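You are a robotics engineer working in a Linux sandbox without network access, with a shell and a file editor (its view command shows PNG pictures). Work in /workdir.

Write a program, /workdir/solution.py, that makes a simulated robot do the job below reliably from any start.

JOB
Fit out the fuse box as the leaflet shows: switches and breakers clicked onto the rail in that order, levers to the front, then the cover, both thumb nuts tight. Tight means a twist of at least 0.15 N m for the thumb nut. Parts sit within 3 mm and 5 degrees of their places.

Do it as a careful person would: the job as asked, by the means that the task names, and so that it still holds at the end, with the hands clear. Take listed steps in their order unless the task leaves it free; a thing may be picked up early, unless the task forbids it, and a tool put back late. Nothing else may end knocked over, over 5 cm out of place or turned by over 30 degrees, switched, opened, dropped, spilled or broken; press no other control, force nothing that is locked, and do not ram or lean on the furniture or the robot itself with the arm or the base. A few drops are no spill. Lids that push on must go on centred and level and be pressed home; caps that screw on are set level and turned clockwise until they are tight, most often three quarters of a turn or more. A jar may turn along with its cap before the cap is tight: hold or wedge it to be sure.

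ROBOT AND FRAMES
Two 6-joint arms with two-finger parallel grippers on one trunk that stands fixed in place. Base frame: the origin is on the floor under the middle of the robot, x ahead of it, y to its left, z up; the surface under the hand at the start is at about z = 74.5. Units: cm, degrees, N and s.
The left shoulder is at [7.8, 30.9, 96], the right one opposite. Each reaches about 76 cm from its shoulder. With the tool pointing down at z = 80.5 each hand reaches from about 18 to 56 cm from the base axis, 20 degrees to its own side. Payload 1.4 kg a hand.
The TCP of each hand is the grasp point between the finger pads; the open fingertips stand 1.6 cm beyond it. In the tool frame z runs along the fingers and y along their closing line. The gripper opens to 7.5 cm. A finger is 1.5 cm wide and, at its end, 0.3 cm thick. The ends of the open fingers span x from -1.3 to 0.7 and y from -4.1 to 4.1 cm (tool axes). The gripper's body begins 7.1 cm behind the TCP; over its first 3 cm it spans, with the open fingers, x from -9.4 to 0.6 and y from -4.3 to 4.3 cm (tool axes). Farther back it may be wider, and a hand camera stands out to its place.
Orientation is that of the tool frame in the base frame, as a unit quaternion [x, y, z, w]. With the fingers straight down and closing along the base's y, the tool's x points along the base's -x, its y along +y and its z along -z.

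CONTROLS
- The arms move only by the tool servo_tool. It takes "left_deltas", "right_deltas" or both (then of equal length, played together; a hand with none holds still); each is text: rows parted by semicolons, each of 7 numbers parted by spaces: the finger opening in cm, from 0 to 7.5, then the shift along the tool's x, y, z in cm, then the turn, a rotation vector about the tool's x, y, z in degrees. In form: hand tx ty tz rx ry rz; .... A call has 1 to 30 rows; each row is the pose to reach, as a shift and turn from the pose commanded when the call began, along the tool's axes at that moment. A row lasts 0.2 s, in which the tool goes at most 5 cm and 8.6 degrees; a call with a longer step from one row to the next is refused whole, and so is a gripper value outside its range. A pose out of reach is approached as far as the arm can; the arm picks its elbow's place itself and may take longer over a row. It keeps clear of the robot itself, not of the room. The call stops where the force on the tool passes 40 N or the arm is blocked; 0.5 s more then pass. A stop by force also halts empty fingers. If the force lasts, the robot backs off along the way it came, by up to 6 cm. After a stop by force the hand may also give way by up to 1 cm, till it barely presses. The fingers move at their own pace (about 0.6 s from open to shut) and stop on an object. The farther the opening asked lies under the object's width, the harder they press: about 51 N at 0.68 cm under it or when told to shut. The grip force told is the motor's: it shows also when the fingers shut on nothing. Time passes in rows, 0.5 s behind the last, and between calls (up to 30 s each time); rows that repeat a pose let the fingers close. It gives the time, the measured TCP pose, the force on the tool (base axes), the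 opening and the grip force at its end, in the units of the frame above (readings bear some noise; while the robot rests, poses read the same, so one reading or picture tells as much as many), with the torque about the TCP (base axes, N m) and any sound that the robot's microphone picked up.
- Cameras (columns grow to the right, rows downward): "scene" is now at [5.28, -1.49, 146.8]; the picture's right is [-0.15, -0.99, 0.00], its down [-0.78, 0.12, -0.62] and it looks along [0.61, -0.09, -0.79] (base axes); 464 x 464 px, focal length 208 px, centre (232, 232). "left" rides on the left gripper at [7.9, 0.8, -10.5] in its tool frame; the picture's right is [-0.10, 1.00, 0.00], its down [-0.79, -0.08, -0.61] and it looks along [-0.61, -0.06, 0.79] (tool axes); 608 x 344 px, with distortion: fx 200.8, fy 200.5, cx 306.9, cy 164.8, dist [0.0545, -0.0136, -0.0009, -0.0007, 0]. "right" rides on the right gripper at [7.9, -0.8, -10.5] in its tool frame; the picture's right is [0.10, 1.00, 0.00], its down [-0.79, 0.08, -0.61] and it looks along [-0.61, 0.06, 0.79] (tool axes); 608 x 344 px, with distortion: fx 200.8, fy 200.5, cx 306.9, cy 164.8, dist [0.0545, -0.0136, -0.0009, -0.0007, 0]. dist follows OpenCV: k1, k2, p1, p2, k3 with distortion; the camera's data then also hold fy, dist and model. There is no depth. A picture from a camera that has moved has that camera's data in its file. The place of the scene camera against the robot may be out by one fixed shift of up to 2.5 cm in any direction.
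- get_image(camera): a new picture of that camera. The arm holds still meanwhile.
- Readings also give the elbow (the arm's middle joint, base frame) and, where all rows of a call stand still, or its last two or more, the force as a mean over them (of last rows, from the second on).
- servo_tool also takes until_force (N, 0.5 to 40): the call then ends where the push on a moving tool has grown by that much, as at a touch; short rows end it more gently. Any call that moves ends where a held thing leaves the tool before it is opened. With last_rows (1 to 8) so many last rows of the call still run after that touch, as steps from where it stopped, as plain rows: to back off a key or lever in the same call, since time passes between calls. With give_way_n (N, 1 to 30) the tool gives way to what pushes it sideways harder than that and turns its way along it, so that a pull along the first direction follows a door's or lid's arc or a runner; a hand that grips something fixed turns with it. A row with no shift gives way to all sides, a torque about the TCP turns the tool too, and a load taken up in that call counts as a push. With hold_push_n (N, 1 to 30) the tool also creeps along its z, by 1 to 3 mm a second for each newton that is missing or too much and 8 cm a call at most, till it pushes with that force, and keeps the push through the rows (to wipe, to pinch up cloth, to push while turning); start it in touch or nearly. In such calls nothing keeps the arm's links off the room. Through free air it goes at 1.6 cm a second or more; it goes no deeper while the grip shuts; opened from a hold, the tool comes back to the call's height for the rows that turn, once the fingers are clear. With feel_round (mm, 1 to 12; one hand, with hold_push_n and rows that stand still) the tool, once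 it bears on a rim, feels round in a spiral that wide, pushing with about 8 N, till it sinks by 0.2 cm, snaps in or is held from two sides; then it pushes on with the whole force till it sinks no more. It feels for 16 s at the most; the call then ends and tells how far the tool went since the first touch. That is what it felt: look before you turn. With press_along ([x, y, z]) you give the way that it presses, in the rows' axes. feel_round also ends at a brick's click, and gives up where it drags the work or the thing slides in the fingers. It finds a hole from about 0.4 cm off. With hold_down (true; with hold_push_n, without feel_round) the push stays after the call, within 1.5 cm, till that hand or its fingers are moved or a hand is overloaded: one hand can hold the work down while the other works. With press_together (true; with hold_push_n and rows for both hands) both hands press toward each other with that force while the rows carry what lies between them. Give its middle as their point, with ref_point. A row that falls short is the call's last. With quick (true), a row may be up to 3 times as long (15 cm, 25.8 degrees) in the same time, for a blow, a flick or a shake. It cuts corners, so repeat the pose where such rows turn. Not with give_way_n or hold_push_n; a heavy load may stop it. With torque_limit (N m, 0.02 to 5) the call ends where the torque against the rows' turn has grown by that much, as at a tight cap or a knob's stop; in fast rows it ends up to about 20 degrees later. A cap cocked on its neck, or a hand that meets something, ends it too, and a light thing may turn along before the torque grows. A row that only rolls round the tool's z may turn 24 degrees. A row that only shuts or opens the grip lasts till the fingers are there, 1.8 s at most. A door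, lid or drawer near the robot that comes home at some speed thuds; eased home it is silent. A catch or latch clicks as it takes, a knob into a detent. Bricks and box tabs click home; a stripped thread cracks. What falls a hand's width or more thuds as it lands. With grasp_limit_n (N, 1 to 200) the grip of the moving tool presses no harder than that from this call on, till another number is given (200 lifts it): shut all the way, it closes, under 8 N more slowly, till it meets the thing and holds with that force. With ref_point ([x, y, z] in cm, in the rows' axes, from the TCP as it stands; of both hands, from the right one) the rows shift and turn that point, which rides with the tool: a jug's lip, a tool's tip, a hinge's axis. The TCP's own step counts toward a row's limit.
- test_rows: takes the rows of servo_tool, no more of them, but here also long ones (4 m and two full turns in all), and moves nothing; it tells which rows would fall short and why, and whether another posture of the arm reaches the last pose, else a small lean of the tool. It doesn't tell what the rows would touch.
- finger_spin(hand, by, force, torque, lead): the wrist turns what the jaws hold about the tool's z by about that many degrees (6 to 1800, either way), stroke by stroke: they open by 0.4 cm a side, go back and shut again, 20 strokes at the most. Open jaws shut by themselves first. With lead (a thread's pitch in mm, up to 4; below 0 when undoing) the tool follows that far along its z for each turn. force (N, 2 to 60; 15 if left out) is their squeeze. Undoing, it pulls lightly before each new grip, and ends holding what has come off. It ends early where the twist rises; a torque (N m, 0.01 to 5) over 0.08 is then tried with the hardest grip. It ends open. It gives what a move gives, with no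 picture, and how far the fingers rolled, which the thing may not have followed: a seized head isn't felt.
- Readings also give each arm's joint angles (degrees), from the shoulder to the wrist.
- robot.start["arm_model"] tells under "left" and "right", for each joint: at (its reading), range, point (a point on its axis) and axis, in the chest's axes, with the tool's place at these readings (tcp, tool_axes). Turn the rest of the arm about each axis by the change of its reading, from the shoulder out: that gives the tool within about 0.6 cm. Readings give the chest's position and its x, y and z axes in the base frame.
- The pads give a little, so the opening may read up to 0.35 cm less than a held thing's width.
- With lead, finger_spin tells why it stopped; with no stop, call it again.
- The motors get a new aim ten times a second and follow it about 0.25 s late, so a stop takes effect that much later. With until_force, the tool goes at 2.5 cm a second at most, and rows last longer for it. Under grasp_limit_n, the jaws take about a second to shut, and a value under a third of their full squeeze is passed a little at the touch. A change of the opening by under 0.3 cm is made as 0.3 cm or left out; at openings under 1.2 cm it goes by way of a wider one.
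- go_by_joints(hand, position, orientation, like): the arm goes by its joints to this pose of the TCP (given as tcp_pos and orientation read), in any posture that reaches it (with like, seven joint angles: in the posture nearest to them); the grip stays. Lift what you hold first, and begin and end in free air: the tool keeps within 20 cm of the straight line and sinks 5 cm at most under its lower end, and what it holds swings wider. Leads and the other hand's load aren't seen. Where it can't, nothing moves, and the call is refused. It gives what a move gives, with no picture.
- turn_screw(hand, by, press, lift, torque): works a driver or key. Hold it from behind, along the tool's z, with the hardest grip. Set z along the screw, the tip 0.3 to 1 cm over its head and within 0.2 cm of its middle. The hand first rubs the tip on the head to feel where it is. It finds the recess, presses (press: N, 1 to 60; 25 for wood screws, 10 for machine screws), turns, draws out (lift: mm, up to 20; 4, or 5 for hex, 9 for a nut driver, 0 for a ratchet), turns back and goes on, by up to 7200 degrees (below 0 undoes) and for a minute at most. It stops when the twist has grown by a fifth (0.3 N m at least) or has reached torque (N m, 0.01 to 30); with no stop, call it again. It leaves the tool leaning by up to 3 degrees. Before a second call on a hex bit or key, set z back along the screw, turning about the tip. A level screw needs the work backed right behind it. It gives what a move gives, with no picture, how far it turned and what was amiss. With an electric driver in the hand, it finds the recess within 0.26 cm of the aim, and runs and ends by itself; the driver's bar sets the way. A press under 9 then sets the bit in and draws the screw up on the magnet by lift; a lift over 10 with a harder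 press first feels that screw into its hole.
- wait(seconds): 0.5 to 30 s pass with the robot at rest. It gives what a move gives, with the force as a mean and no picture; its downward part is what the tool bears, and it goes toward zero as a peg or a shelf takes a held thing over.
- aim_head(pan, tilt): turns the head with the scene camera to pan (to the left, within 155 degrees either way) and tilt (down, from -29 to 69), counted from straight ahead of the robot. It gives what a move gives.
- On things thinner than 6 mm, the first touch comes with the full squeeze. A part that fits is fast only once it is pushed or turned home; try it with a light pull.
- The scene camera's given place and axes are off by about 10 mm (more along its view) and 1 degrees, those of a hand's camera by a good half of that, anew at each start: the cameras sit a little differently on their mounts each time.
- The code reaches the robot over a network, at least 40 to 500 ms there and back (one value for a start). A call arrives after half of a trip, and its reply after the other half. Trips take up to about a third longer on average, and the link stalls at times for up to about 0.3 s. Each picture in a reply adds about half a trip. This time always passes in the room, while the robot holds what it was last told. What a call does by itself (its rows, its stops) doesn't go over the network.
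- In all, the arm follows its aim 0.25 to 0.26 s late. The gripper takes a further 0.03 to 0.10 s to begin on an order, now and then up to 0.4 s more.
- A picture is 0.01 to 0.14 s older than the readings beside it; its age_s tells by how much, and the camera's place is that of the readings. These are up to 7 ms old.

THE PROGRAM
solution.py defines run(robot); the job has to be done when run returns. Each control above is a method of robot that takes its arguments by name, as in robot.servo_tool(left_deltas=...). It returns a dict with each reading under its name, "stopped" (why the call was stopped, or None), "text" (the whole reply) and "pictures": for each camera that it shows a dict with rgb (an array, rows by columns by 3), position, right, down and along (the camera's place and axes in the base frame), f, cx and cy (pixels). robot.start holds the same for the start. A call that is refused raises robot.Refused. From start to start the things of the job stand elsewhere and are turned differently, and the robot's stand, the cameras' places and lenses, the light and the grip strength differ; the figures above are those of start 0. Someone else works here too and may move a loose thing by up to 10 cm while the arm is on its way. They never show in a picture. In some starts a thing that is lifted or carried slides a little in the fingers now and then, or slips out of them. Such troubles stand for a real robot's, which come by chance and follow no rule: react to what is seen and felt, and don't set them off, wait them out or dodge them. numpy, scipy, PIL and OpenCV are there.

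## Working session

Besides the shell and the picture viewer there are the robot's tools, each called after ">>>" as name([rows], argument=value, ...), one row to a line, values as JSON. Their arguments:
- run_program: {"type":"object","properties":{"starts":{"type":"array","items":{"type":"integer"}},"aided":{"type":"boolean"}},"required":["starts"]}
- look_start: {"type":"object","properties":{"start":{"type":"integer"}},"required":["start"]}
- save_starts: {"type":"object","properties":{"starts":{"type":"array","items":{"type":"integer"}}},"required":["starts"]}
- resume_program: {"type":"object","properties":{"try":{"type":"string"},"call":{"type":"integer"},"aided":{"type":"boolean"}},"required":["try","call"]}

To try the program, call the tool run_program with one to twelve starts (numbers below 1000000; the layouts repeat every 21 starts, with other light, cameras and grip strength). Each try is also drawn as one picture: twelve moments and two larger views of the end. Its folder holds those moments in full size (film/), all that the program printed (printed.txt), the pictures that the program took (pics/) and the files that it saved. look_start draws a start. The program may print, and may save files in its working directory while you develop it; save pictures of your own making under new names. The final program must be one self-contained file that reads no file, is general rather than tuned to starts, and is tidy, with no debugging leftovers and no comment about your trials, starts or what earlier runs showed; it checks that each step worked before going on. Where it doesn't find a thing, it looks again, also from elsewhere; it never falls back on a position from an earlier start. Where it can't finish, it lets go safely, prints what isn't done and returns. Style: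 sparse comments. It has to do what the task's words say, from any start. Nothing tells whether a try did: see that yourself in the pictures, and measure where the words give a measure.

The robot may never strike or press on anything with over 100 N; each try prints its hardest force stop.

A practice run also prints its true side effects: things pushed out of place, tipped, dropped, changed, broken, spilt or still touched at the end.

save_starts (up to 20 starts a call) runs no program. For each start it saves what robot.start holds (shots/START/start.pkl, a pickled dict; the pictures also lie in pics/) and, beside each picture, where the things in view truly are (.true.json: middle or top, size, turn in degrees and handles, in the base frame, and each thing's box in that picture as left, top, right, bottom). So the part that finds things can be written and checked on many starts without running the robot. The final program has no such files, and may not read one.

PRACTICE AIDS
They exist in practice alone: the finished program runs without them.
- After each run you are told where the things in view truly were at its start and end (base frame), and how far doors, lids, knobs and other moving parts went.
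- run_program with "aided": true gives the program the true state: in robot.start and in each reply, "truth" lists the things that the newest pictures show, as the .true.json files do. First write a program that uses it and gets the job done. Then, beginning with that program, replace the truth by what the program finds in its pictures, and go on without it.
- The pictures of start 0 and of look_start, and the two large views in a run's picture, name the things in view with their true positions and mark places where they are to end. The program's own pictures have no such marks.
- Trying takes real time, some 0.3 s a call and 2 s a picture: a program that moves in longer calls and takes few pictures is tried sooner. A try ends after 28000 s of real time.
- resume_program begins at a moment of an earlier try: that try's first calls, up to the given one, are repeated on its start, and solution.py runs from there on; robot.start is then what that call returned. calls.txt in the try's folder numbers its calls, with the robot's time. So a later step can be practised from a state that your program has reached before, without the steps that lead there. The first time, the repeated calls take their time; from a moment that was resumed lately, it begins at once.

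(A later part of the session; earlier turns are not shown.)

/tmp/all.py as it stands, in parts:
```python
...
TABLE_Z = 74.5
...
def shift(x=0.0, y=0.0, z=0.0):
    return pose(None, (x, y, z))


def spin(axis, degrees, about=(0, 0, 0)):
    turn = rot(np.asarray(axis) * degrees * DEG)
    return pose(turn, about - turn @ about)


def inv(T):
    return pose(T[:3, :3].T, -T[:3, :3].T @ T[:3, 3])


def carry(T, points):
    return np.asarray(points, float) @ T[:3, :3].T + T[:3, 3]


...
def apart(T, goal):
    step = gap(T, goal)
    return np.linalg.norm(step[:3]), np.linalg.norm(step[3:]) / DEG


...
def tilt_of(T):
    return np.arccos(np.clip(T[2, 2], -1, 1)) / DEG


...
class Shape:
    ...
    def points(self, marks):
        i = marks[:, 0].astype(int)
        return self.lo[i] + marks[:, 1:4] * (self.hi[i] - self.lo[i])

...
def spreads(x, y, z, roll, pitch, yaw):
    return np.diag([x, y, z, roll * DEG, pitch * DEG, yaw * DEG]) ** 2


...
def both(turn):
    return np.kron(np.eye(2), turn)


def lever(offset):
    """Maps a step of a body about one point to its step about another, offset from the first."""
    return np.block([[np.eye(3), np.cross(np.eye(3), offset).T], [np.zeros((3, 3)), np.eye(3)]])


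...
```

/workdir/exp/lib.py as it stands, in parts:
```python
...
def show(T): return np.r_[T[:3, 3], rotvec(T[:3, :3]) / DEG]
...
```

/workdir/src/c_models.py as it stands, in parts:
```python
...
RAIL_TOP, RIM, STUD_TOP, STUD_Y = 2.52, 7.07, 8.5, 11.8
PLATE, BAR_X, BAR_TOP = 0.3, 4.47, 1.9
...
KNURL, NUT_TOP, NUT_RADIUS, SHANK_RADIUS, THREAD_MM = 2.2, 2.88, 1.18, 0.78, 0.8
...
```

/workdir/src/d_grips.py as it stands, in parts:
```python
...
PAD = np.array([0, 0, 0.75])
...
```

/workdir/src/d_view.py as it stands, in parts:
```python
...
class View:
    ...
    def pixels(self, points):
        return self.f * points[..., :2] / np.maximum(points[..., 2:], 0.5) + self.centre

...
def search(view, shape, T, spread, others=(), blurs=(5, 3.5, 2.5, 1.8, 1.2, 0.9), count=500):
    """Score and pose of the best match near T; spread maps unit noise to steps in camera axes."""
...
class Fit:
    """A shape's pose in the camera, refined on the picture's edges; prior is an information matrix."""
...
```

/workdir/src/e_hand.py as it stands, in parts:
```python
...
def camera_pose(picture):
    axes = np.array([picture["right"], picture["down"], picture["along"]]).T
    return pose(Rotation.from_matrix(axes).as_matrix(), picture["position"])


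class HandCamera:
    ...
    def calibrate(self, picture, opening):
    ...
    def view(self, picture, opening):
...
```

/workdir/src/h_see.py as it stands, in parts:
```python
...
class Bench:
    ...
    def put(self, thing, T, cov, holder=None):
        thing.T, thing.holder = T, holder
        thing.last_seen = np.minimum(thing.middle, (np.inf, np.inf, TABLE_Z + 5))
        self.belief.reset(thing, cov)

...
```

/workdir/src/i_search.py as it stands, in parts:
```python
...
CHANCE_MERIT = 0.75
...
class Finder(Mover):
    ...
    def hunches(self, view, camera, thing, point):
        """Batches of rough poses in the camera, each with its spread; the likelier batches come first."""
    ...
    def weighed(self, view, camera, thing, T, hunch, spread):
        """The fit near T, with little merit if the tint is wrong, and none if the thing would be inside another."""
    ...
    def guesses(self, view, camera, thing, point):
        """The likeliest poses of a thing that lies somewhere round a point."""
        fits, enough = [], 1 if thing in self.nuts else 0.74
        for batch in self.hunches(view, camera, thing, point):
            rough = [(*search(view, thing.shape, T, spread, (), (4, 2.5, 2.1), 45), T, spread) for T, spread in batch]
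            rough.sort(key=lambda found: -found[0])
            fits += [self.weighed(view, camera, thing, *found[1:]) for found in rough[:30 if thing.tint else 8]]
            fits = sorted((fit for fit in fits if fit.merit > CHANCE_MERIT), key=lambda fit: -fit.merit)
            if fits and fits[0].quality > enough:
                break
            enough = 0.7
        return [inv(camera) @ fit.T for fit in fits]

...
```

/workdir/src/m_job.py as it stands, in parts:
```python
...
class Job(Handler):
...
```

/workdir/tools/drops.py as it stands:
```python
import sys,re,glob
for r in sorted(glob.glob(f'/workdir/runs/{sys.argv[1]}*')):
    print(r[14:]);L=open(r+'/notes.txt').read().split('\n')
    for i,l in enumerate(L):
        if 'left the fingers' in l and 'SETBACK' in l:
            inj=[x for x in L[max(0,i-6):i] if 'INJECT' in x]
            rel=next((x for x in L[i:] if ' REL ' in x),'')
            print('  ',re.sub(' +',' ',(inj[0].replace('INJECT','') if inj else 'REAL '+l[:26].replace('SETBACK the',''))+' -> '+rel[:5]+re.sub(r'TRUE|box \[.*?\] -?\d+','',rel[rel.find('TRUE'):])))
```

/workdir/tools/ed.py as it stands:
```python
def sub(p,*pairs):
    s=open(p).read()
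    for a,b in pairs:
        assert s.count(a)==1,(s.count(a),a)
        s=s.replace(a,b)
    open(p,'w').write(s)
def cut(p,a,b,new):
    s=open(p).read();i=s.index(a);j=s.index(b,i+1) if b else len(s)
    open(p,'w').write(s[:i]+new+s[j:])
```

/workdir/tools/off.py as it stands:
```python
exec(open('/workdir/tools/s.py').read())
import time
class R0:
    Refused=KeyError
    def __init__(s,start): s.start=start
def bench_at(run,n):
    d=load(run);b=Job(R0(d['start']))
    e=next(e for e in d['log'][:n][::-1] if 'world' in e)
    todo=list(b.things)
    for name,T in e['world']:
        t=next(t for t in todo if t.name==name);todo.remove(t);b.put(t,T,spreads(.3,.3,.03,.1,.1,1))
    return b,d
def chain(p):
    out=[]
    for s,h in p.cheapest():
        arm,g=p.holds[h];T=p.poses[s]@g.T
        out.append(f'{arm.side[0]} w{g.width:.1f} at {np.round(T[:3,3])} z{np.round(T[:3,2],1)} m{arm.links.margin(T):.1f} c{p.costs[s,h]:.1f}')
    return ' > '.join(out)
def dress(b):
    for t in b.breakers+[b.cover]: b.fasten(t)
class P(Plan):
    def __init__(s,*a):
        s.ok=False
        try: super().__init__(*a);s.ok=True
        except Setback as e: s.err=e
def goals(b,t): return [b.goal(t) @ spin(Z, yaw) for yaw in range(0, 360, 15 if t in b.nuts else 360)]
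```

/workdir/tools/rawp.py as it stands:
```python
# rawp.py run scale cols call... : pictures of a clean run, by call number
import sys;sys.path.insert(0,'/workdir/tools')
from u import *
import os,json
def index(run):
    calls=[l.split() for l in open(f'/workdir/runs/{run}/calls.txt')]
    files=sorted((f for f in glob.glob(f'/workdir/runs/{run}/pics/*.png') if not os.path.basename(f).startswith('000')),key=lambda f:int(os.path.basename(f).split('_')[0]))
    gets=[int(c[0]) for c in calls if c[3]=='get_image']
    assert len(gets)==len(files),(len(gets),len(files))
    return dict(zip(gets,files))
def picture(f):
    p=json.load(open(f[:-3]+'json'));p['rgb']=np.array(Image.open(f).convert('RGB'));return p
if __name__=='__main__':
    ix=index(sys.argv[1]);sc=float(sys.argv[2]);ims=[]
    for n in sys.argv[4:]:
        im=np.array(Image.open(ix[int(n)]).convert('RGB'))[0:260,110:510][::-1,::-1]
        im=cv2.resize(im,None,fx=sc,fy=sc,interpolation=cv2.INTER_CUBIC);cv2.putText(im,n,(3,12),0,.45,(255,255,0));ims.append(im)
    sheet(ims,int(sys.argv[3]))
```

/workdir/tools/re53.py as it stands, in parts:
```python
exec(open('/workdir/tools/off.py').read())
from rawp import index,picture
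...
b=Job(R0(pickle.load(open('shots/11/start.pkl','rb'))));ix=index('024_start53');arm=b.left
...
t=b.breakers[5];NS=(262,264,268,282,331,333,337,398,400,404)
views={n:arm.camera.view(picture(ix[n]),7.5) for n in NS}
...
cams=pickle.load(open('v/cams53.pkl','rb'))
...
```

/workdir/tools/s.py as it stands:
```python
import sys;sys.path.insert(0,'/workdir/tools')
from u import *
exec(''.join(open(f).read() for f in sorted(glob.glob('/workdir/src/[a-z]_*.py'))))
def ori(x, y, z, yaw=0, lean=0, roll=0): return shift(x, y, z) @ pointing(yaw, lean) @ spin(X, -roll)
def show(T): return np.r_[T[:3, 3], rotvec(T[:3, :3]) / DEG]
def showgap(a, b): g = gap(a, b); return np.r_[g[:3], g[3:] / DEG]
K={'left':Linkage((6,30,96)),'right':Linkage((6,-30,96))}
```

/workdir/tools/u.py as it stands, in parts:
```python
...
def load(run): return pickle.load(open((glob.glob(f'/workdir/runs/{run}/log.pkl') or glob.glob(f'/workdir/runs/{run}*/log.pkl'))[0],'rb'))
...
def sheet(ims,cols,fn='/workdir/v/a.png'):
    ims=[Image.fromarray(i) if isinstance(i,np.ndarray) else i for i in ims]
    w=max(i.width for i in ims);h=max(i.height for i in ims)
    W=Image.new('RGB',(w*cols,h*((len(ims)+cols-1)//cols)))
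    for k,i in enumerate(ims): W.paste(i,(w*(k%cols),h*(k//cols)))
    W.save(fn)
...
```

```bash
cd /workdir && cat > tools/re53b.py <<'EOF'
__name__='x'
exec(open('/workdir/tools/re53.py').read())
pt=np.array([32,21,77.])
T0=b.guesses(views[282],cams[282],t,pt)[0];print(show(T0),tilt_of(T0))
ims=[]
for n in (262,264,268,282):
    v,cam=views[n],cams[n];spread=both(cam[:3,:3])@lever(-T0[:3,:3]@t.shape.middle)@np.sqrt(spreads(.5,.5,.3,3,3,3))
    sc,near=search(v,t.shape,cam@T0,spread,(),(4,2.5,2.1),200);f=b.weighed(v,cam,t,near,cam@T0,spread)
    print(n,'true: rough %.3f q %.2f merit %.2f count %d sure %d'%(sc,f.quality,f.merit,f.count,f.outline.sure.sum()))
    for k,batch in enumerate(b.hunches(v,cam,t,pt)):
        batch=list(batch)
        if k<9 or not batch: continue
        rough=[(*search(v,t.shape,T,s,(),(4,2.5,2.1),45),T,s) for T,s in batch]
        def off(T): return min((np.linalg.norm(carry(T,t.shape.middle)-carry(f.T,t.shape.middle))+apart(T@spin(Z,a),f.T)[1]/10,round(np.linalg.norm(carry(T,t.shape.middle)-carry(f.T,t.shape.middle)),1),round(apart(T@spin(Z,a),f.T)[1])) for a in (0,180))
        r=min(rough,key=lambda r:off(r[2]));w=b.weighed(v,cam,t,*r[1:])
        print('  ',k,'hunch',*off(r[2])[1:],'rough',*off(r[1])[1:],'%.3f (best %.3f)'%(r[0],max(x[0] for x in rough)),'fit',*off(w.T)[1:],'q%.2f m%.2f'%(w.quality,w.merit))
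EOF
python3 tools/re53b.py
```

```text
[  28.31   24.19   80.93 -165.85   -8.38  -61.93] 139.00692684597388
262 true: rough 0.254 q 0.94 merit 1.68 count 35 sure 0
   9 hunch 3.1 6 rough 1.1 10 0.183 (best 0.210) fit 1.1 3 q0.87 m1.34
   10 hunch 3.1 6 rough 1.3 9 0.181 (best 0.181) fit 1.1 3 q0.90 m1.44
   11 hunch 3.5 27 rough 1.3 31 0.165 (best 0.165) fit 1.7 30 q0.64 m0.68
   12 hunch 1.1 6 rough 1.7 5 0.214 (best 0.219) fit 0.1 1 q0.94 m1.64
   13 hunch 1.0 6 rough 1.2 9 0.222 (best 0.222) fit 0.1 1 q0.93 m1.65
   14 hunch 0.6 27 rough 1.5 33 0.219 (best 0.219) fit 0.9 26 q0.71 m0.88
264 true: rough 0.205 q 0.80 merit 1.16 count 40 sure 0
268 true: rough 0.201 q 0.81 merit 1.28 count 49 sure 3
   9 hunch 2.4 6 rough 0.3 8 0.145 (best 0.145) fit 0.1 0 q0.78 m1.12
   10 hunch 2.5 5 rough 3.5 10 0.109 (best 0.162) fit 4.3 10 q0.44 m0.29
   11 hunch 2.7 27 rough 1.2 22 0.111 (best 0.111) fit 1.1 20 q0.29 m0.13
   12 hunch 1.4 6 rough 0.2 1 0.170 (best 0.170) fit 0.1 0 q0.81 m1.24
   13 hunch 1.2 5 rough 0.7 1 0.182 (best 0.182) fit 0.1 1 q0.83 m1.35
   14 hunch 0.3 27 rough 3.7 23 0.134 (best 0.152) fit 2.5 20 q0.54 m0.50
282 true: rough 0.216 q 0.80 merit 1.26 count 49 sure 0
   9 hunch 3.0 6 rough 2.7 6 0.123 (best 0.148) fit 1.3 13 q0.58 m0.54
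   10 hunch 3.1 6 rough 1.9 20 0.135 (best 0.135) fit 2.0 11 q0.45 m0.33
   11 hunch 3.4 27 rough 2.2 23 0.120 (best 0.123) fit 2.1 28 q0.38 m0.24
   12 hunch 1.4 6 rough 0.4 5 0.177 (best 0.177) fit 0.0 0 q0.81 m1.24
   13 hunch 1.3 6 rough 1.6 3 0.167 (best 0.167) fit 0.0 0 q0.83 m1.30
   14 hunch 0.6 27 rough 1.7 37 0.169 (best 0.169) fit 1.8 26 q0.60 m0.56
```

```bash
cd /workdir && python3 - <<'EOF'
import sys;sys.path.insert(0,'tools')
from ed import sub
sub('src/i_search.py',('''            if fits and fits[0].quality > enough:
''','''            if fits and fits[0].quality > enough and fits[0].merit > 2 * CHANCE_MERIT:
'''))
EOF
python3 tools/re53.py; python3 tools/drops.py 022_start29 | tail -2; python3 tools/rawp.py 024_start53 0.7 4 $(python3 -c "
import sys;sys.path.insert(0,'tools')
from rawp import *
ix=index('024_start53');calls={int(l.split()[0]):float(l.split()[1]) for l in open('runs/024_start53/calls.txt')}
print(*[n for n in ix if 2060<calls[n]<2330][:20])")
```

```text
262 [(36.0, 25.0)] 8 [30.6 24.3 78.2] t139 x0.7 [0.8]; [30.4 24.2 79.3] t142 x-0.6 [0.2]; [30.4 24.4 79.2] t143 x0.6 [0.1]; 12s
264 [(54.0, 50.0)] 0 [30.7 24.4 78.1] t139 x0.7 [0.8 0.4]; [30.4 24.2 79.3] t142 x-0.6 [ 0.7 -0.2]; [30.5 24.4 78.4] t140 x0.6 [0.1 0. ]; 9s
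268 [(34.0, 27.0)] 8 [30.7 24.4 78. ] t139 x0.7 [0.8 0.4 0.5]; [30.4 24.  78.9] t139 x-0.7 [ 0.7 -0.2  0.3]; [30.8 24.7 77.4] t139 x-0.7 [0.3 0.2 0.4]; 13s
282 [(35.0, 23.0), (62.0, 47.0), (62.0, 43.0), (66.0, 25.0), (48.0, 47.0)] 4 [30.7 24.4 78.1] t139 x0.7 [0.8 0.4 0.5 0.5]; [30.6 24.5 78.4] t139 x-0.7 [0.7 0.3 0.3 0.5]; 12s
331 [(36.0, 25.0), (60.0, 22.0)] 8 [30.6 24.2 78.2] t138 x0.7 [0.7]; [30.5 24.1 79.8] t138 x0.7 [0.3]; [30.4 24.2 79.4] t141 x-0.6 [0.2]; 13s
333 [(54.0, 50.0)] 0 [30.7 24.4 78.1] t139 x0.7 [0.5 0.4]; [30.5 24.1 79.8] t138 x0.7 [ 0.5 -0. ]; 9s
337 [(34.0, 27.0)] 6 [30.7 24.4 78. ] t139 x0.7 [0.7 0.4 0.6]; [30.7 24.4 78. ] t139 x-0.7 [0.5 0.4 0.8]; [30.5 24.1 79.8] t138 x0.7 [ 0.5 -0.  -0.2]; 13s
   [404] green part [41.72 45.96 86.97] -> [436] [-18.18 55.99 0.9 ] yaw 268.0 tilt 90 
   REAL [450] green pa -> 
```

View /workdir/v/a.png

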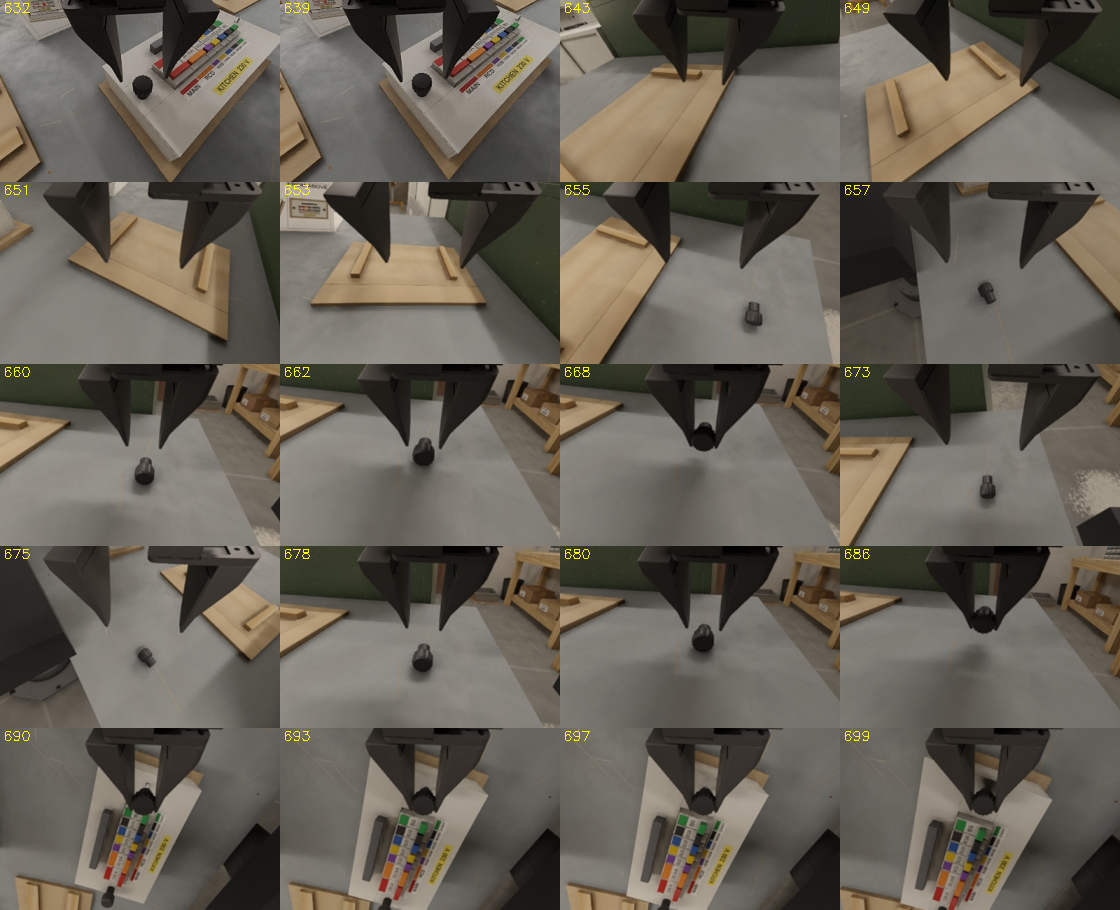

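```bash
cd /workdir && cat src/[a-z]_*.py > solution.py && python3 -c "import ast;ast.parse(open('solution.py').read())" && diff v/solution_024.py solution.py; grep -c '.\{121,\}' solution.py
```

```text
1143a1144,1147
>         # Of a part that is propped up, the raised end catches the light.
>         for stance in thing.stances[5:]:
>             heights = thing.shape.skin @ stance[2, :3]
>             yield batch(blobs[:2], [stance], thing.shape.skin[heights > heights.max() - 1.5].mean(0), 0.6)
1166c1170
<             if fits and fits[0].quality > enough:
---
>             if fits and fits[0].quality > enough and fits[0].merit > 2 * CHANCE_MERIT:
1719c1723
<         arm.push(self.over(part, 0), [-2 * Z], foot)
---
>             arm.push(self.over(part, 0), [-2 * Z], foot)
0
```

>>> run_program(starts=[47,48,49,51,52,54])

```text
start 47: the program ran to its end; ended at 1505 s after 606 calls; force stops 0; side effects: none; picture: runs/025_start47/film.png
truly, at the start (base frame, cm): fuse box cover middle [53.5, -40.5, 77.5], turned -90.0 degrees; red main switch middle [58.5, 31.8, 79.3], turned -91.0 degrees; orange safety switch middle [58.7, 46.8, 79.3], turned -91.0 degrees; purple breaker middle [47.0, 36.5, 79.3], turned -91.0 degrees; yellow breaker middle [47.1, 48.0, 79.3], turned -91.0 degrees; blue breaker middle [58.6, 39.3, 79.3], turned -91.0 degrees; black breaker middle [46.9, 31.0, 79.3], turned -91.0 degrees; green breaker middle [47.0, 42.3, 79.3], turned -91.0 degrees; thumb nut middle [43.0, -35.5, 76.8], turned -90.0 degrees; thumb nut middle [43.0, -45.5, 76.8], turned -90.0 degrees; fuse box middle [54.0, -7.5, 78.8], turned -90.0 degrees; breaker board middle [52.8, 39.4, 75.3], turned -91.0 degrees
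truly, at the end (base frame, cm): fuse box cover middle [53.5, -5.4, 82.6], turned -92.0 degrees; red main switch middle [53.6, 0.8, 80.2], turned -92.0 degrees; orange safety switch middle [53.5, -2.8, 80.2], turned -91.0 degrees; purple breaker middle [53.4, -5.5, 80.2], turned -92.0 degrees; yellow breaker middle [53.4, -7.3, 80.2], turned -92.0 degrees; blue breaker middle [53.3, -9.1, 80.2], turned -92.0 degrees; black breaker middle [53.3, -10.9, 80.2], turned -91.0 degrees; green breaker middle [53.2, -12.7, 80.2], turned -91.0 degrees; thumb nut middle [53.1, -17.3, 83.4], turned -60.0 degrees; thumb nut middle [53.7, 6.2, 83.4], turned -23.0 degrees; cover board middle [51.5, -40.5, 75.5], turned -90.0 degrees; breaker board middle [52.8, 39.4, 75.3], turned -91.0 degrees
truly, parts that move: vice handle turns from 0 (shut) to 4900 (open) degrees: 0 at the start, 0 to 0 on the way, 0 at the end; vice jaw slides from -2 (shut) to 55 (open) mm: -2 at the start, -2 to -2 on the way, -2 at the end
thumb nut, try 1: the thumb nut is not where it should be
thumb nut, try 2: the thumb nut has moved
The fuse box is fitted out.

start 48: the program ran to its end; ended at 1289 s after 524 calls; force stops 0; side effects: none; picture: runs/025_start48/film.png
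truly, at the start (base frame, cm): fuse box cover middle [53.5, -45.5, 77.5], turned -90.0 degrees; red main switch middle [59.6, 26.8, 79.3], turned -90.0 degrees; orange safety switch middle [59.5, 41.8, 79.3], turned -90.0 degrees; purple breaker middle [47.9, 31.3, 79.3], turned -90.0 degrees; yellow breaker middle [47.9, 42.8, 79.3], turned -90.0 degrees; blue breaker middle [59.5, 34.3, 79.3], turned -90.0 degrees; black breaker middle [48.0, 25.8, 79.3], turned -90.0 degrees; green breaker middle [47.9, 37.1, 79.3], turned -90.0 degrees; thumb nut middle [43.0, -40.5, 76.8], turned -90.0 degrees; thumb nut middle [43.0, -50.5, 76.8], turned -90.0 degrees; fuse box middle [54.0, -12.5, 78.8], turned -90.0 degrees; breaker board middle [53.7, 34.3, 75.3], turned -90.0 degrees; cover board middle [51.5, -45.5, 75.5], turned -90.0 degrees
truly, at the end (base frame, cm): fuse box cover middle [54.0, -11.3, 82.6], turned -92.0 degrees; red main switch middle [54.2, -5.0, 80.2], turned -92.0 degrees; orange safety switch middle [54.1, -8.6, 80.2], turned -92.0 degrees; purple breaker middle [54.0, -11.3, 80.2], turned -92.0 degrees; yellow breaker middle [53.9, -13.1, 80.2], turned -92.0 degrees; blue breaker middle [53.9, -14.9, 80.2], turned -92.0 degrees; black breaker middle [53.8, -16.7, 80.2], turned -92.0 degrees; green breaker middle [53.8, -18.5, 80.2], turned -92.0 degrees; thumb nut middle [54.3, 0.5, 83.4], turned 60.0 degrees; thumb nut middle [53.6, -23.1, 83.4], turned -38.0 degrees; cover board middle [51.5, -45.5, 75.5], turned -90.0 degrees; breaker board middle [53.7, 34.3, 75.3], turned -90.0 degrees
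truly, parts that move: vice handle turns from 0 (shut) to 4900 (open) degrees: 0 at the start, 0 to 0 on the way, 0 at the end; vice jaw slides from -2 (shut) to 55 (open) mm: -2 at the start, -2 to -2 on the way, -2 at the end
The fuse box is fitted out.

start 49: the program ran to its end; ended at 1450 s after 557 calls; force stops 0; side effects: none; picture: runs/025_start49/film.png
truly, at the start (base frame, cm): fuse box cover middle [53.5, -40.5, 77.5], turned -90.0 degrees; red main switch middle [59.7, 31.3, 79.3], turned -91.0 degrees; orange safety switch middle [60.0, 46.3, 79.3], turned -91.0 degrees; purple breaker middle [48.2, 36.1, 79.3], turned -91.0 degrees; yellow breaker middle [48.5, 47.6, 79.3], turned -91.0 degrees; blue breaker middle [59.9, 38.8, 79.3], turned -91.0 degrees; black breaker middle [48.1, 30.6, 79.3], turned -91.0 degrees; green breaker middle [48.3, 41.9, 79.3], turned -91.0 degrees; thumb nut middle [43.0, -35.5, 76.8], turned -90.0 degrees; thumb nut middle [43.0, -45.5, 76.8], turned -90.0 degrees; fuse box middle [54.0, -7.5, 78.8], turned -90.0 degrees; breaker board middle [54.1, 38.9, 75.3], turned -91.0 degrees; cover board middle [51.5, -40.5, 75.5], turned -90.0 degrees
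truly, at the end (base frame, cm): fuse box cover middle [53.7, -5.6, 82.6], turned -91.0 degrees; red main switch middle [53.8, 0.7, 80.2], turned -91.0 degrees; orange safety switch middle [53.7, -2.9, 80.2], turned -91.0 degrees; purple breaker middle [53.7, -5.6, 80.2], turned -91.0 degrees; yellow breaker middle [53.7, -7.4, 80.2], turned -91.0 degrees; blue breaker middle [53.6, -9.2, 80.2], turned -91.0 degrees; black breaker middle [53.6, -11.0, 80.2], turned -91.0 degrees; green breaker middle [53.6, -12.8, 80.2], turned -91.0 degrees; thumb nut middle [53.6, -17.4, 83.4], turned -60.0 degrees; thumb nut middle [53.8, 6.2, 83.4], turned -124.0 degrees; cover board middle [51.5, -40.5, 75.5], turned -90.0 degrees; breaker board middle [54.1, 38.9, 75.3], turned -91.0 degrees
truly, parts that move: vice handle turns from 0 (shut) to 4900 (open) degrees: 0 at the start, 0 to 0 on the way, 0 at the end; vice jaw slides from -2 (shut) to 55 (open) mm: -2 at the start, -2 to -2 on the way, -2 at the end
red part, try 1: the red part left the fingers
The fuse box is fitted out.

start 51: the program ran to its end; ended at 1189 s after 462 calls; force stops 0; side effects: none; picture: runs/025_start51/film.png
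truly, at the start (base frame, cm): fuse box cover middle [48.5, -40.5, 77.5], turned -90.0 degrees; red main switch middle [53.4, 32.3, 79.3], turned -85.0 degrees; orange safety switch middle [52.0, 47.2, 79.3], turned -85.0 degrees; purple breaker middle [41.5, 35.7, 79.3], turned -85.0 degrees; yellow breaker middle [40.4, 47.1, 79.3], turned -85.0 degrees; blue breaker middle [52.7, 39.8, 79.3], turned -85.0 degrees; black breaker middle [42.0, 30.2, 79.3], turned -85.0 degrees; green breaker middle [40.9, 41.5, 79.3], turned -85.0 degrees; thumb nut middle [38.0, -35.5, 76.8], turned -90.0 degrees; thumb nut middle [38.0, -45.5, 76.8], turned -90.0 degrees; cover board middle [46.5, -40.5, 75.5], turned -90.0 degrees; breaker board middle [47.0, 39.2, 75.3], turned -85.0 degrees; fuse box middle [49.0, -7.5, 78.8], turned -90.0 degrees
truly, at the end (base frame, cm): fuse box cover middle [48.0, -5.9, 82.6], turned -90.0 degrees; red main switch middle [48.1, 0.4, 80.2], turned -90.0 degrees; orange safety switch middle [48.1, -3.2, 80.2], turned -90.0 degrees; purple breaker middle [48.1, -5.9, 80.2], turned -90.0 degrees; yellow breaker middle [48.1, -7.7, 80.2], turned -90.0 degrees; blue breaker middle [48.1, -9.5, 80.2], turned -90.0 degrees; black breaker middle [48.1, -11.3, 80.2], turned -90.0 degrees; green breaker middle [48.1, -13.1, 80.2], turned -90.0 degrees; thumb nut middle [48.1, 5.9, 83.4], turned -157.0 degrees; thumb nut middle [48.1, -17.7, 83.4], turned 56.0 degrees; cover board middle [46.5, -40.5, 75.5], turned -90.0 degrees; breaker board middle [46.9, 39.2, 75.3], turned -85.0 degrees
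truly, parts that move: vice handle turns from 0 (shut) to 4900 (open) degrees: 0 at the start, 0 to 0 on the way, 0 at the end; vice jaw slides from -2 (shut) to 55 (open) mm: -2 at the start, -2 to -2 on the way, -2 at the end
thumb nut, try 1: the thumb nut is not where it should be
The fuse box is fitted out.

start 52: the program ran to its end; ended at 1441 s after 461 calls; force stops 0; side effects: none; picture: runs/025_start52/film.png
truly, at the start (base frame, cm): fuse box cover middle [48.5, -40.5, 77.5], turned -90.0 degrees; red main switch middle [54.6, 31.4, 79.3], turned -87.0 degrees; orange safety switch middle [53.9, 46.4, 79.3], turned -87.0 degrees; purple breaker middle [42.8, 35.3, 79.3], turned -87.0 degrees; yellow breaker middle [42.2, 46.8, 79.3], turned -87.0 degrees; blue breaker middle [54.2, 38.9, 79.3], turned -87.0 degrees; black breaker middle [43.1, 29.8, 79.3], turned -87.0 degrees; green breaker middle [42.5, 41.1, 79.3], turned -87.0 degrees; thumb nut middle [38.0, -35.5, 76.8], turned -90.0 degrees; thumb nut middle [38.0, -45.5, 76.8], turned -90.0 degrees; fuse box middle [49.0, -7.5, 78.8], turned -90.0 degrees; breaker board middle [48.4, 38.6, 75.3], turned -87.0 degrees; cover board middle [46.5, -40.5, 75.5], turned -90.0 degrees
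truly, at the end (base frame, cm): fuse box cover middle [47.9, -6.2, 82.6], turned -91.0 degrees; red main switch middle [48.1, 0.2, 80.2], turned -92.0 degrees; orange safety switch middle [48.1, -3.4, 80.2], turned -92.0 degrees; purple breaker middle [48.0, -6.1, 80.2], turned -92.0 degrees; yellow breaker middle [47.9, -7.9, 80.2], turned -92.0 degrees; blue breaker middle [47.9, -9.7, 80.2], turned -92.0 degrees; black breaker middle [47.8, -11.5, 80.2], turned -92.0 degrees; green breaker middle [47.8, -13.3, 80.2], turned -92.0 degrees; thumb nut middle [48.3, 5.7, 83.4], turned -130.0 degrees; thumb nut middle [47.7, -17.9, 83.4], turned -35.0 degrees; cover board middle [46.5, -40.5, 75.5], turned -90.0 degrees; breaker board middle [48.4, 38.6, 75.3], turned -87.0 degrees
truly, parts that move: vice handle turns from 0 (shut) to 4900 (open) degrees: 0 at the start, 0 to 0 on the way, 0 at the end; vice jaw slides from -2 (shut) to 55 (open) mm: -2 at the start, -2 to -2 on the way, -2 at the end
thumb nut, try 1: the thumb nut is not where it should be
The fuse box is fitted out.

start 54: the program ran to its end; ended at 1575 s after 549 calls; force stops 0; side effects: none; picture: runs/025_start54/film.png
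truly, at the start (base frame, cm): fuse box cover middle [48.5, -35.5, 77.5], turned -90.0 degrees; red main switch middle [53.9, 36.4, 79.3], turned -89.0 degrees; orange safety switch middle [53.7, 51.4, 79.3], turned -89.0 degrees; purple breaker middle [42.2, 40.8, 79.3], turned -89.0 degrees; yellow breaker middle [42.1, 52.3, 79.3], turned -89.0 degrees; blue breaker middle [53.8, 43.9, 79.3], turned -89.0 degrees; black breaker middle [42.3, 35.3, 79.3], turned -89.0 degrees; green breaker middle [42.2, 46.6, 79.3], turned -89.0 degrees; thumb nut middle [38.0, -30.5, 76.8], turned -90.0 degrees; thumb nut middle [38.0, -40.5, 76.8], turned -90.0 degrees; fuse box middle [49.0, -2.5, 78.8], turned -90.0 degrees; breaker board middle [48.0, 43.9, 75.3], turned -89.0 degrees; cover board middle [46.5, -35.5, 75.5], turned -90.0 degrees
truly, at the end (base frame, cm): fuse box cover middle [48.7, -2.3, 82.6], turned -90.0 degrees; red main switch middle [48.6, 4.0, 80.2], turned -90.0 degrees; orange safety switch middle [48.6, 0.4, 80.2], turned -90.0 degrees; purple breaker middle [48.6, -2.3, 80.2], turned -90.0 degrees; yellow breaker middle [48.6, -4.1, 80.2], turned -89.0 degrees; blue breaker middle [48.6, -5.9, 80.2], turned -89.0 degrees; black breaker middle [48.6, -7.7, 80.2], turned -90.0 degrees; green breaker middle [48.6, -9.5, 80.2], turned -89.0 degrees; thumb nut middle [48.7, -14.1, 83.4], turned 11.0 degrees; thumb nut middle [48.6, 9.5, 83.4], turned -145.0 degrees; cover board middle [46.5, -35.5, 75.5], turned -90.0 degrees; breaker board middle [48.0, 43.9, 75.3], turned -89.0 degrees; polishing rag middle [38.2, -82.9, 96.1], its own corners [[24.5, -96.2, 96.1], [50.5, -96.6, 96.1], [51.3, -70.4, 96.1], [25.2, -69.9, 96.1]], 100% lying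 open
truly, parts that move: vice handle turns from 0 (shut) to 4900 (open) degrees: 0 at the start, 0 to 0 on the way, 0 at the end; vice jaw slides from -2 (shut) to 55 (open) mm: -2 at the start, -2 to -2 on the way, -2 at the end
yellow part, try 1: the yellow part left the fingers
cover, try 1: the cover left the fingers
thumb nut, try 1: the thumb nut is not where it should be
The fuse box is fitted out.
```

```bash
cd /workdir && python3 - <<'EOF'
exec(open('/workdir/tools/s.py').read())
from rawp import index,picture
for run in ('025_start47','025_start51','025_start52','025_start54'):
    ix=index(run);calls={int(l.split()[0]):l.split() for l in open(f'runs/{run}/calls.txt')}
    spins=[n for n in calls if calls[n][3]=='finger_spin'];out=[]
    for n in range(spins[0]-55,spins[-1]+4):
        if n in spins: out.append('SPIN')
        if n in ix:
            f=ix[n];C=camera_pose(picture(f));P=carry(C,(0,-.3,13.1))
            out.append(f"{n}{f.split('_')[-1][0]}({P[0]:.0f},{P[1]:.0f},{P[2]:.0f})")
    print(run,' '.join(out))
EOF
```

```text
025_start47 428l(36,23,80) 434l(36,23,82) 438l(34,22,82) 444l(32,22,88) 446l(34,22,88) 449l(34,22,81) 451l(34,22,78) 457l(34,22,78) 461l(39,10,89) 465l(39,10,86) 468l(39,10,86) 470l(39,10,85) 474l(39,10,89) 478l(38,9,89) SPIN 484l(39,9,87) SPIN 489l(38,9,87) SPIN 496l(38,9,88) SPIN 501l(38,9,87) SPIN 508l(38,9,87) 512r(43,-36,82) 514r(43,-36,79) 520r(43,-36,79) 523r(39,-14,89) 528r(39,-14,86) 530r(39,-14,86) 532r(39,-14,85) 536r(39,-14,89) 538r(39,-14,88) SPIN 545r(39,-14,87) SPIN 552r(39,-15,87) SPIN 558r(39,-14,87) SPIN 562r(39,-15,87) SPIN 569r(38,-14,87)
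025_start51 290r(44,-3,86) 292r(44,-3,84) 296r(44,-3,89) 298r(37,-40,87) 300r(36,-44,88) 303r(38,-45,83) 307r(38,-45,87) 309r(45,-46,88) 311r(43,-45,87) 315r(47,-46,83) 318r(47,-46,79) 324r(47,-46,79) 328r(39,-15,89) 330r(39,-15,86) 332r(39,-15,86) 334r(39,-15,85) 338r(39,-15,89) 342r(39,-15,89) SPIN 347r(39,-15,87) SPIN 354r(39,-15,88) SPIN 361r(39,-15,88) SPIN 368r(39,-15,88) SPIN 375r(39,-15,87) 379r(38,-36,83) 381r(38,-35,83) 384r(38,-35,79) 389r(38,-36,80) 392r(39,9,89) 395r(39,9,86) 398r(39,9,86) 400r(39,9,85) 404r(39,9,89) 407l(39,9,89) SPIN 413l(39,9,87) SPIN 419l(39,9,87) SPIN 426l(39,9,87) SPIN 431l(39,9,88) SPIN 436l(38,9,87)
025_start52 277r(44,-3,88) 281r(43,-3,87) 286r(43,-3,85) 291r(43,-3,85) 293r(43,-3,84) 297r(43,-3,88) 299r(37,-40,87) 301r(37,-44,87) 304r(38,-46,83) 306r(38,-46,79) 311r(38,-46,80) 314r(39,-15,89) 317r(39,-15,86) 319r(39,-15,86) 321r(39,-15,85) 325r(39,-15,89) 327r(39,-15,89) SPIN 333r(39,-15,88) SPIN 339r(38,-15,88) SPIN 346r(38,-15,88) SPIN 353r(39,-16,88) 355r(39,-16,88) SPIN 362r(38,-15,87) 366r(38,-36,83) 370r(37,-35,87) 372r(39,-43,87) 375r(40,-45,83) 378r(40,-45,79) 384r(40,-45,80) 387r(38,9,89) 392r(38,9,86) 395r(38,9,86) 397r(38,9,85) 401r(38,9,89) 404l(38,10,89) SPIN 411l(38,9,87) SPIN 418l(38,10,88) SPIN 423l(38,9,87) SPIN 428l(38,10,87) SPIN 435l(38,10,88)
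025_start54 382r(42,-2,86) 387r(42,-2,85) 389r(42,-2,85) 391r(43,-2,84) 395r(42,-2,88) 397r(38,-35,87) 399r(37,-39,87) 402r(38,-41,83) 404r(38,-41,80) 410r(38,-40,80) 413r(38,10,89) 418r(38,10,86) 422r(38,10,86) 424r(38,10,85) 428r(38,10,90) 431l(38,9,89) SPIN 438l(38,9,88) SPIN 444l(38,9,87) SPIN 450l(38,9,88) SPIN 457l(38,9,87) SPIN 463l(38,9,87) 467r(38,-30,83) 471r(37,-30,87) 473r(41,-37,87) 476r(43,-38,83) 479r(42,-38,80) 484r(42,-38,80) 487r(38,-14,89) 492r(38,-14,86) 497r(38,-14,86) 499r(38,-14,85) 503r(38,-14,89) 505r(38,-14,89) SPIN 511r(38,-14,88) SPIN 517r(38,-14,87) SPIN 523r(38,-14,88) SPIN 530r(38,-14,88) SPIN 535r(38,-14,87)
```

```bash
cd /workdir && python3 - <<'EOF'
exec(open('/workdir/tools/s.py').read())
from rawp import index,picture
ix=index('025_start47');print(' '.join(f"{n}{ix[n].split('_')[-1][0]}{tuple(carry(camera_pose(picture(ix[n])),(0,-.3,13.1)).round().astype(int).tolist())}" for n in ix if 345<n<436))
n47=[n for n in ix if n<430][-16:]
ims=[]
for run,ns in (('51',(300,303,311)),('52',(301,366,372)),('54',(399,467,473))):
    ix=index('025_start'+run)
    for n in ns:
        im=np.ascontiguousarray(picture(ix[n])['rgb'][0:260,110:510][::-1,::-1]);im=cv2.resize(im,None,fx=.7,fy=.7);cv2.putText(im,f'{run}:{n}',(3,12),0,.45,(255,255,0));ims.append(im)
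sheet(ims,3,'v/b.png');ims=[];ix=index('025_start47')
for n in n47:
    im=np.ascontiguousarray(picture(ix[n])['rgb'][0:260,110:510][::-1,::-1]);im=cv2.resize(im,None,fx=.75,fy=.75);cv2.putText(im,f'47:{n}',(3,12),0,.45,(255,255,0));ims.append(im)
sheet(ims,4)
EOF
```

```text
346r(43, -2, 87) 351r(43, -2, 86) 355r(43, -2, 86) 357r(44, -2, 85) 359r(44, -2, 84) 363r(43, -2, 88) 365r(42, -39, 87) 367r(41, -45, 87) 370r(43, -46, 82) 373r(43, -46, 79) 379r(42, -46, 79) 383r(38, 9, 89) 388r(38, 10, 86) 393r(38, 10, 86) 395r(38, 10, 85) 399r(38, 10, 89) 403l(36, 9, 98) 405l(38, 8, 88) 407l(39, 9, 88) 409l(39, 9, 87) 411l(32, 7, 87) 413l(26, 14, 88) 417l(25, 14, 82) 419l(25, 14, 79) 424l(25, 14, 80) 428l(36, 23, 80) 434l(36, 23, 82)
```

View /workdir/v/b.png

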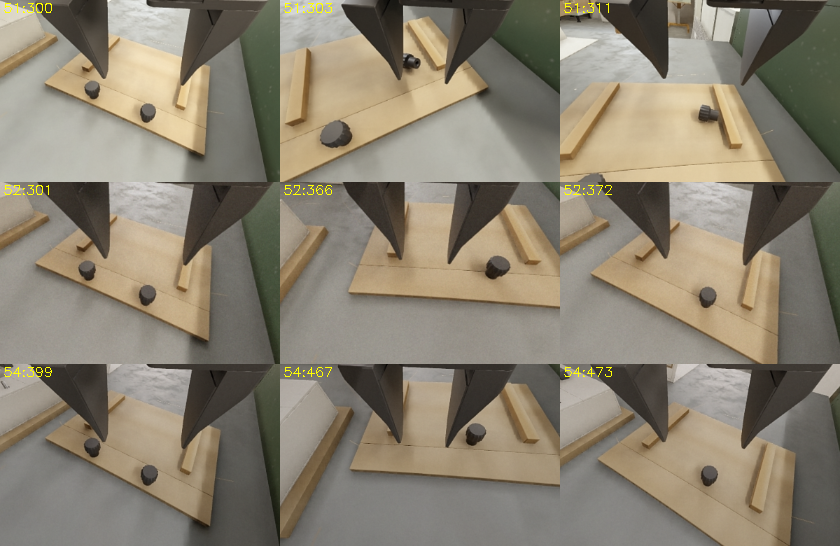

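View /workdir/v/a.png

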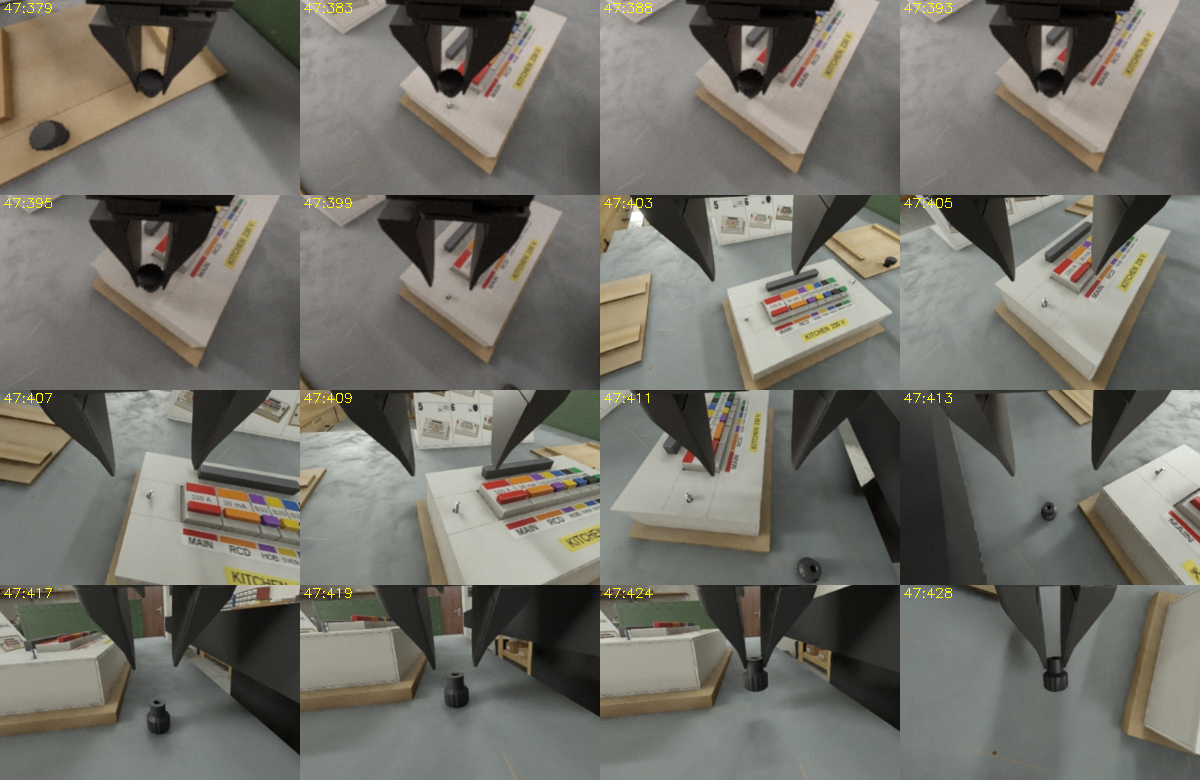

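```bash
cd /workdir && awk '$1>=380 && $1<=400' runs/025_start47/calls.txt | awk '{printf "%s:%s:%s ", $1,$2,substr($4,1,3)}'; echo; cat > tools/re47.py <<'EOF'
exec(open('/workdir/tools/off.py').read())
from rawp import index,picture
ims=[]
for run,lay,cal,NS in (('025_start47',5,(365,367),(379,383,388,393,395)),('025_start47',5,(365,367),(520,523,528,530,532)),('025_start54',12,(397,399),(410,413,418,422,424))):
    b=Job(R0(pickle.load(open(f'shots/{lay}/start.pkl','rb'))));ix=index(run);arm=b.right
    arm.camera.samples=[]
    for n in cal: arm.camera.calibrate(picture(ix[n]),7.5)
    b.put(b.box,shift(38.5,-2,TABLE_Z),spreads(.3,.3,.03,.1,.1,1));dress(b);t=b.nuts[0];N=None
    for n in NS:
        v=arm.camera.view(picture(ix[n]),2.2);cam=inv(camera_pose(picture(ix[n])));sc=4
        im=cv2.resize((255*np.clip(v.image/200,0,1)**.5).astype(np.uint8),None,fx=sc,fy=sc,interpolation=cv2.INTER_CUBIC)
        if n==NS[0]:
            tool=inv(cam)@arm.camera.tool;N=cam@shift(*carry(tool,PAD)-KNURL*Z);cov=spreads(.3,.3,.3,3,3,3)
            fn=Fit(v,t.shape,search(v,t.shape,N,np.sqrt(cov))[1],(),np.linalg.inv(cov),N);N=fn.T;print(run,'nut q%.2f'%fn.quality,'knurl in tool',carry(inv(arm.camera.tool)@N,KNURL*Z))
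        else:
            f=max((Fit(v,b.box.shape,search(v,b.box.shape,cam@shift(dx,dy)@b.box.T,np.sqrt(spreads(1,1,1,3,3,3)))[1]) for dx in (-1,1) for dy in (-1,1)),key=lambda f:f.merit)
            R=shift(0,0,-RIM-PLATE)@inv(f.T)@N;R[1,3]-=np.sign(R[1,3])*STUD_Y
            print(n,'box q%.2f'%f.quality,'nut foot',R[:3,3],'axis',R[:3,2])
            k=np.sign((inv(f.T)@N)[1,3])
            for x,y in (v.pixels(carry(f.T,[(0,k*STUD_Y,z) for z in (RIM+PLATE,STUD_TOP)]))+.5)*sc: cv2.circle(im,(int(x),int(y)),2,(255,0,0),-1)
        for x,y in (v.pixels(carry(N,fn.outline.points[::3]))+.5)*sc: cv2.circle(im,(int(x),int(y)),0,(0,255,0),-1)
        u,w=v.pixels(carry(N,1.3*Z)).astype(int)
        im=np.ascontiguousarray(im[(w-40)*sc:(w+40)*sc,(u-30)*sc:(u+30)*sc][::-1,::-1]);cv2.putText(im,str(n),(3,12),0,.45,(255,255,0));ims.append(im)
sheet(ims,5)
EOF
python3 tools/re47.py
```

```text
380:650.4:ser 381:655.7:ser 382:656.5:ser 383:656.5:get 384:658.3:ser 385:659.3:ser 386:660.3:ser 387:661.3:ser 388:661.4:get 389:662.7:ser 390:663.7:ser 391:664.7:ser 392:665.7:ser 393:665.8:get 394:668.6:ser 395:668.6:get 396:669.8:ser 397:671.0:ser 398:672.6:ser 399:672.7:get 400:674.5:ser 
025_start47 nut q0.82 knurl in tool [0.06 0.05 0.54]
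383 box q0.89 nut foot [-0.   -0.38  4.53] axis [-0.    0.02  1.  ]
388 box q0.84 nut foot [ 0.   -0.01  1.82] axis [-0.    0.01  1.  ]
393 box q0.86 nut foot [-0.03  0.11  1.78] axis [-0.    0.01  1.  ]
395 box q0.83 nut foot [-0.19  0.01  0.79] axis [0.   0.01 1.  ]
025_start47 nut q0.93 knurl in tool [0.02 0.05 0.64]
523 box q0.80 nut foot [0.04 0.06 4.12] axis [0.01 0.01 1.  ]
528 box q0.71 nut foot [0.06 0.13 1.68] axis [0.   0.01 1.  ]
530 box q0.72 nut foot [0.02 0.1  1.51] axis [0.   0.01 1.  ]
532 box q0.68 nut foot [0.11 0.1  0.03] axis [0.01 0.01 1.  ]
025_start54 nut q0.93 knurl in tool [-0.09  0.03  0.51]
413 box q0.92 nut foot [-0.03 -0.17  4.31] axis [ 0.01 -0.    1.  ]
418 box q0.93 nut foot [-0.09 -0.14  1.38] axis [0.01 0.01 1.  ]
422 box q0.93 nut foot [ 0.04 -0.01  1.55] axis [0.01 0.   1.  ]
424 box q0.91 nut foot [-0.09 -0.03  0.47] axis [0.01 0.01 1.  ]
```

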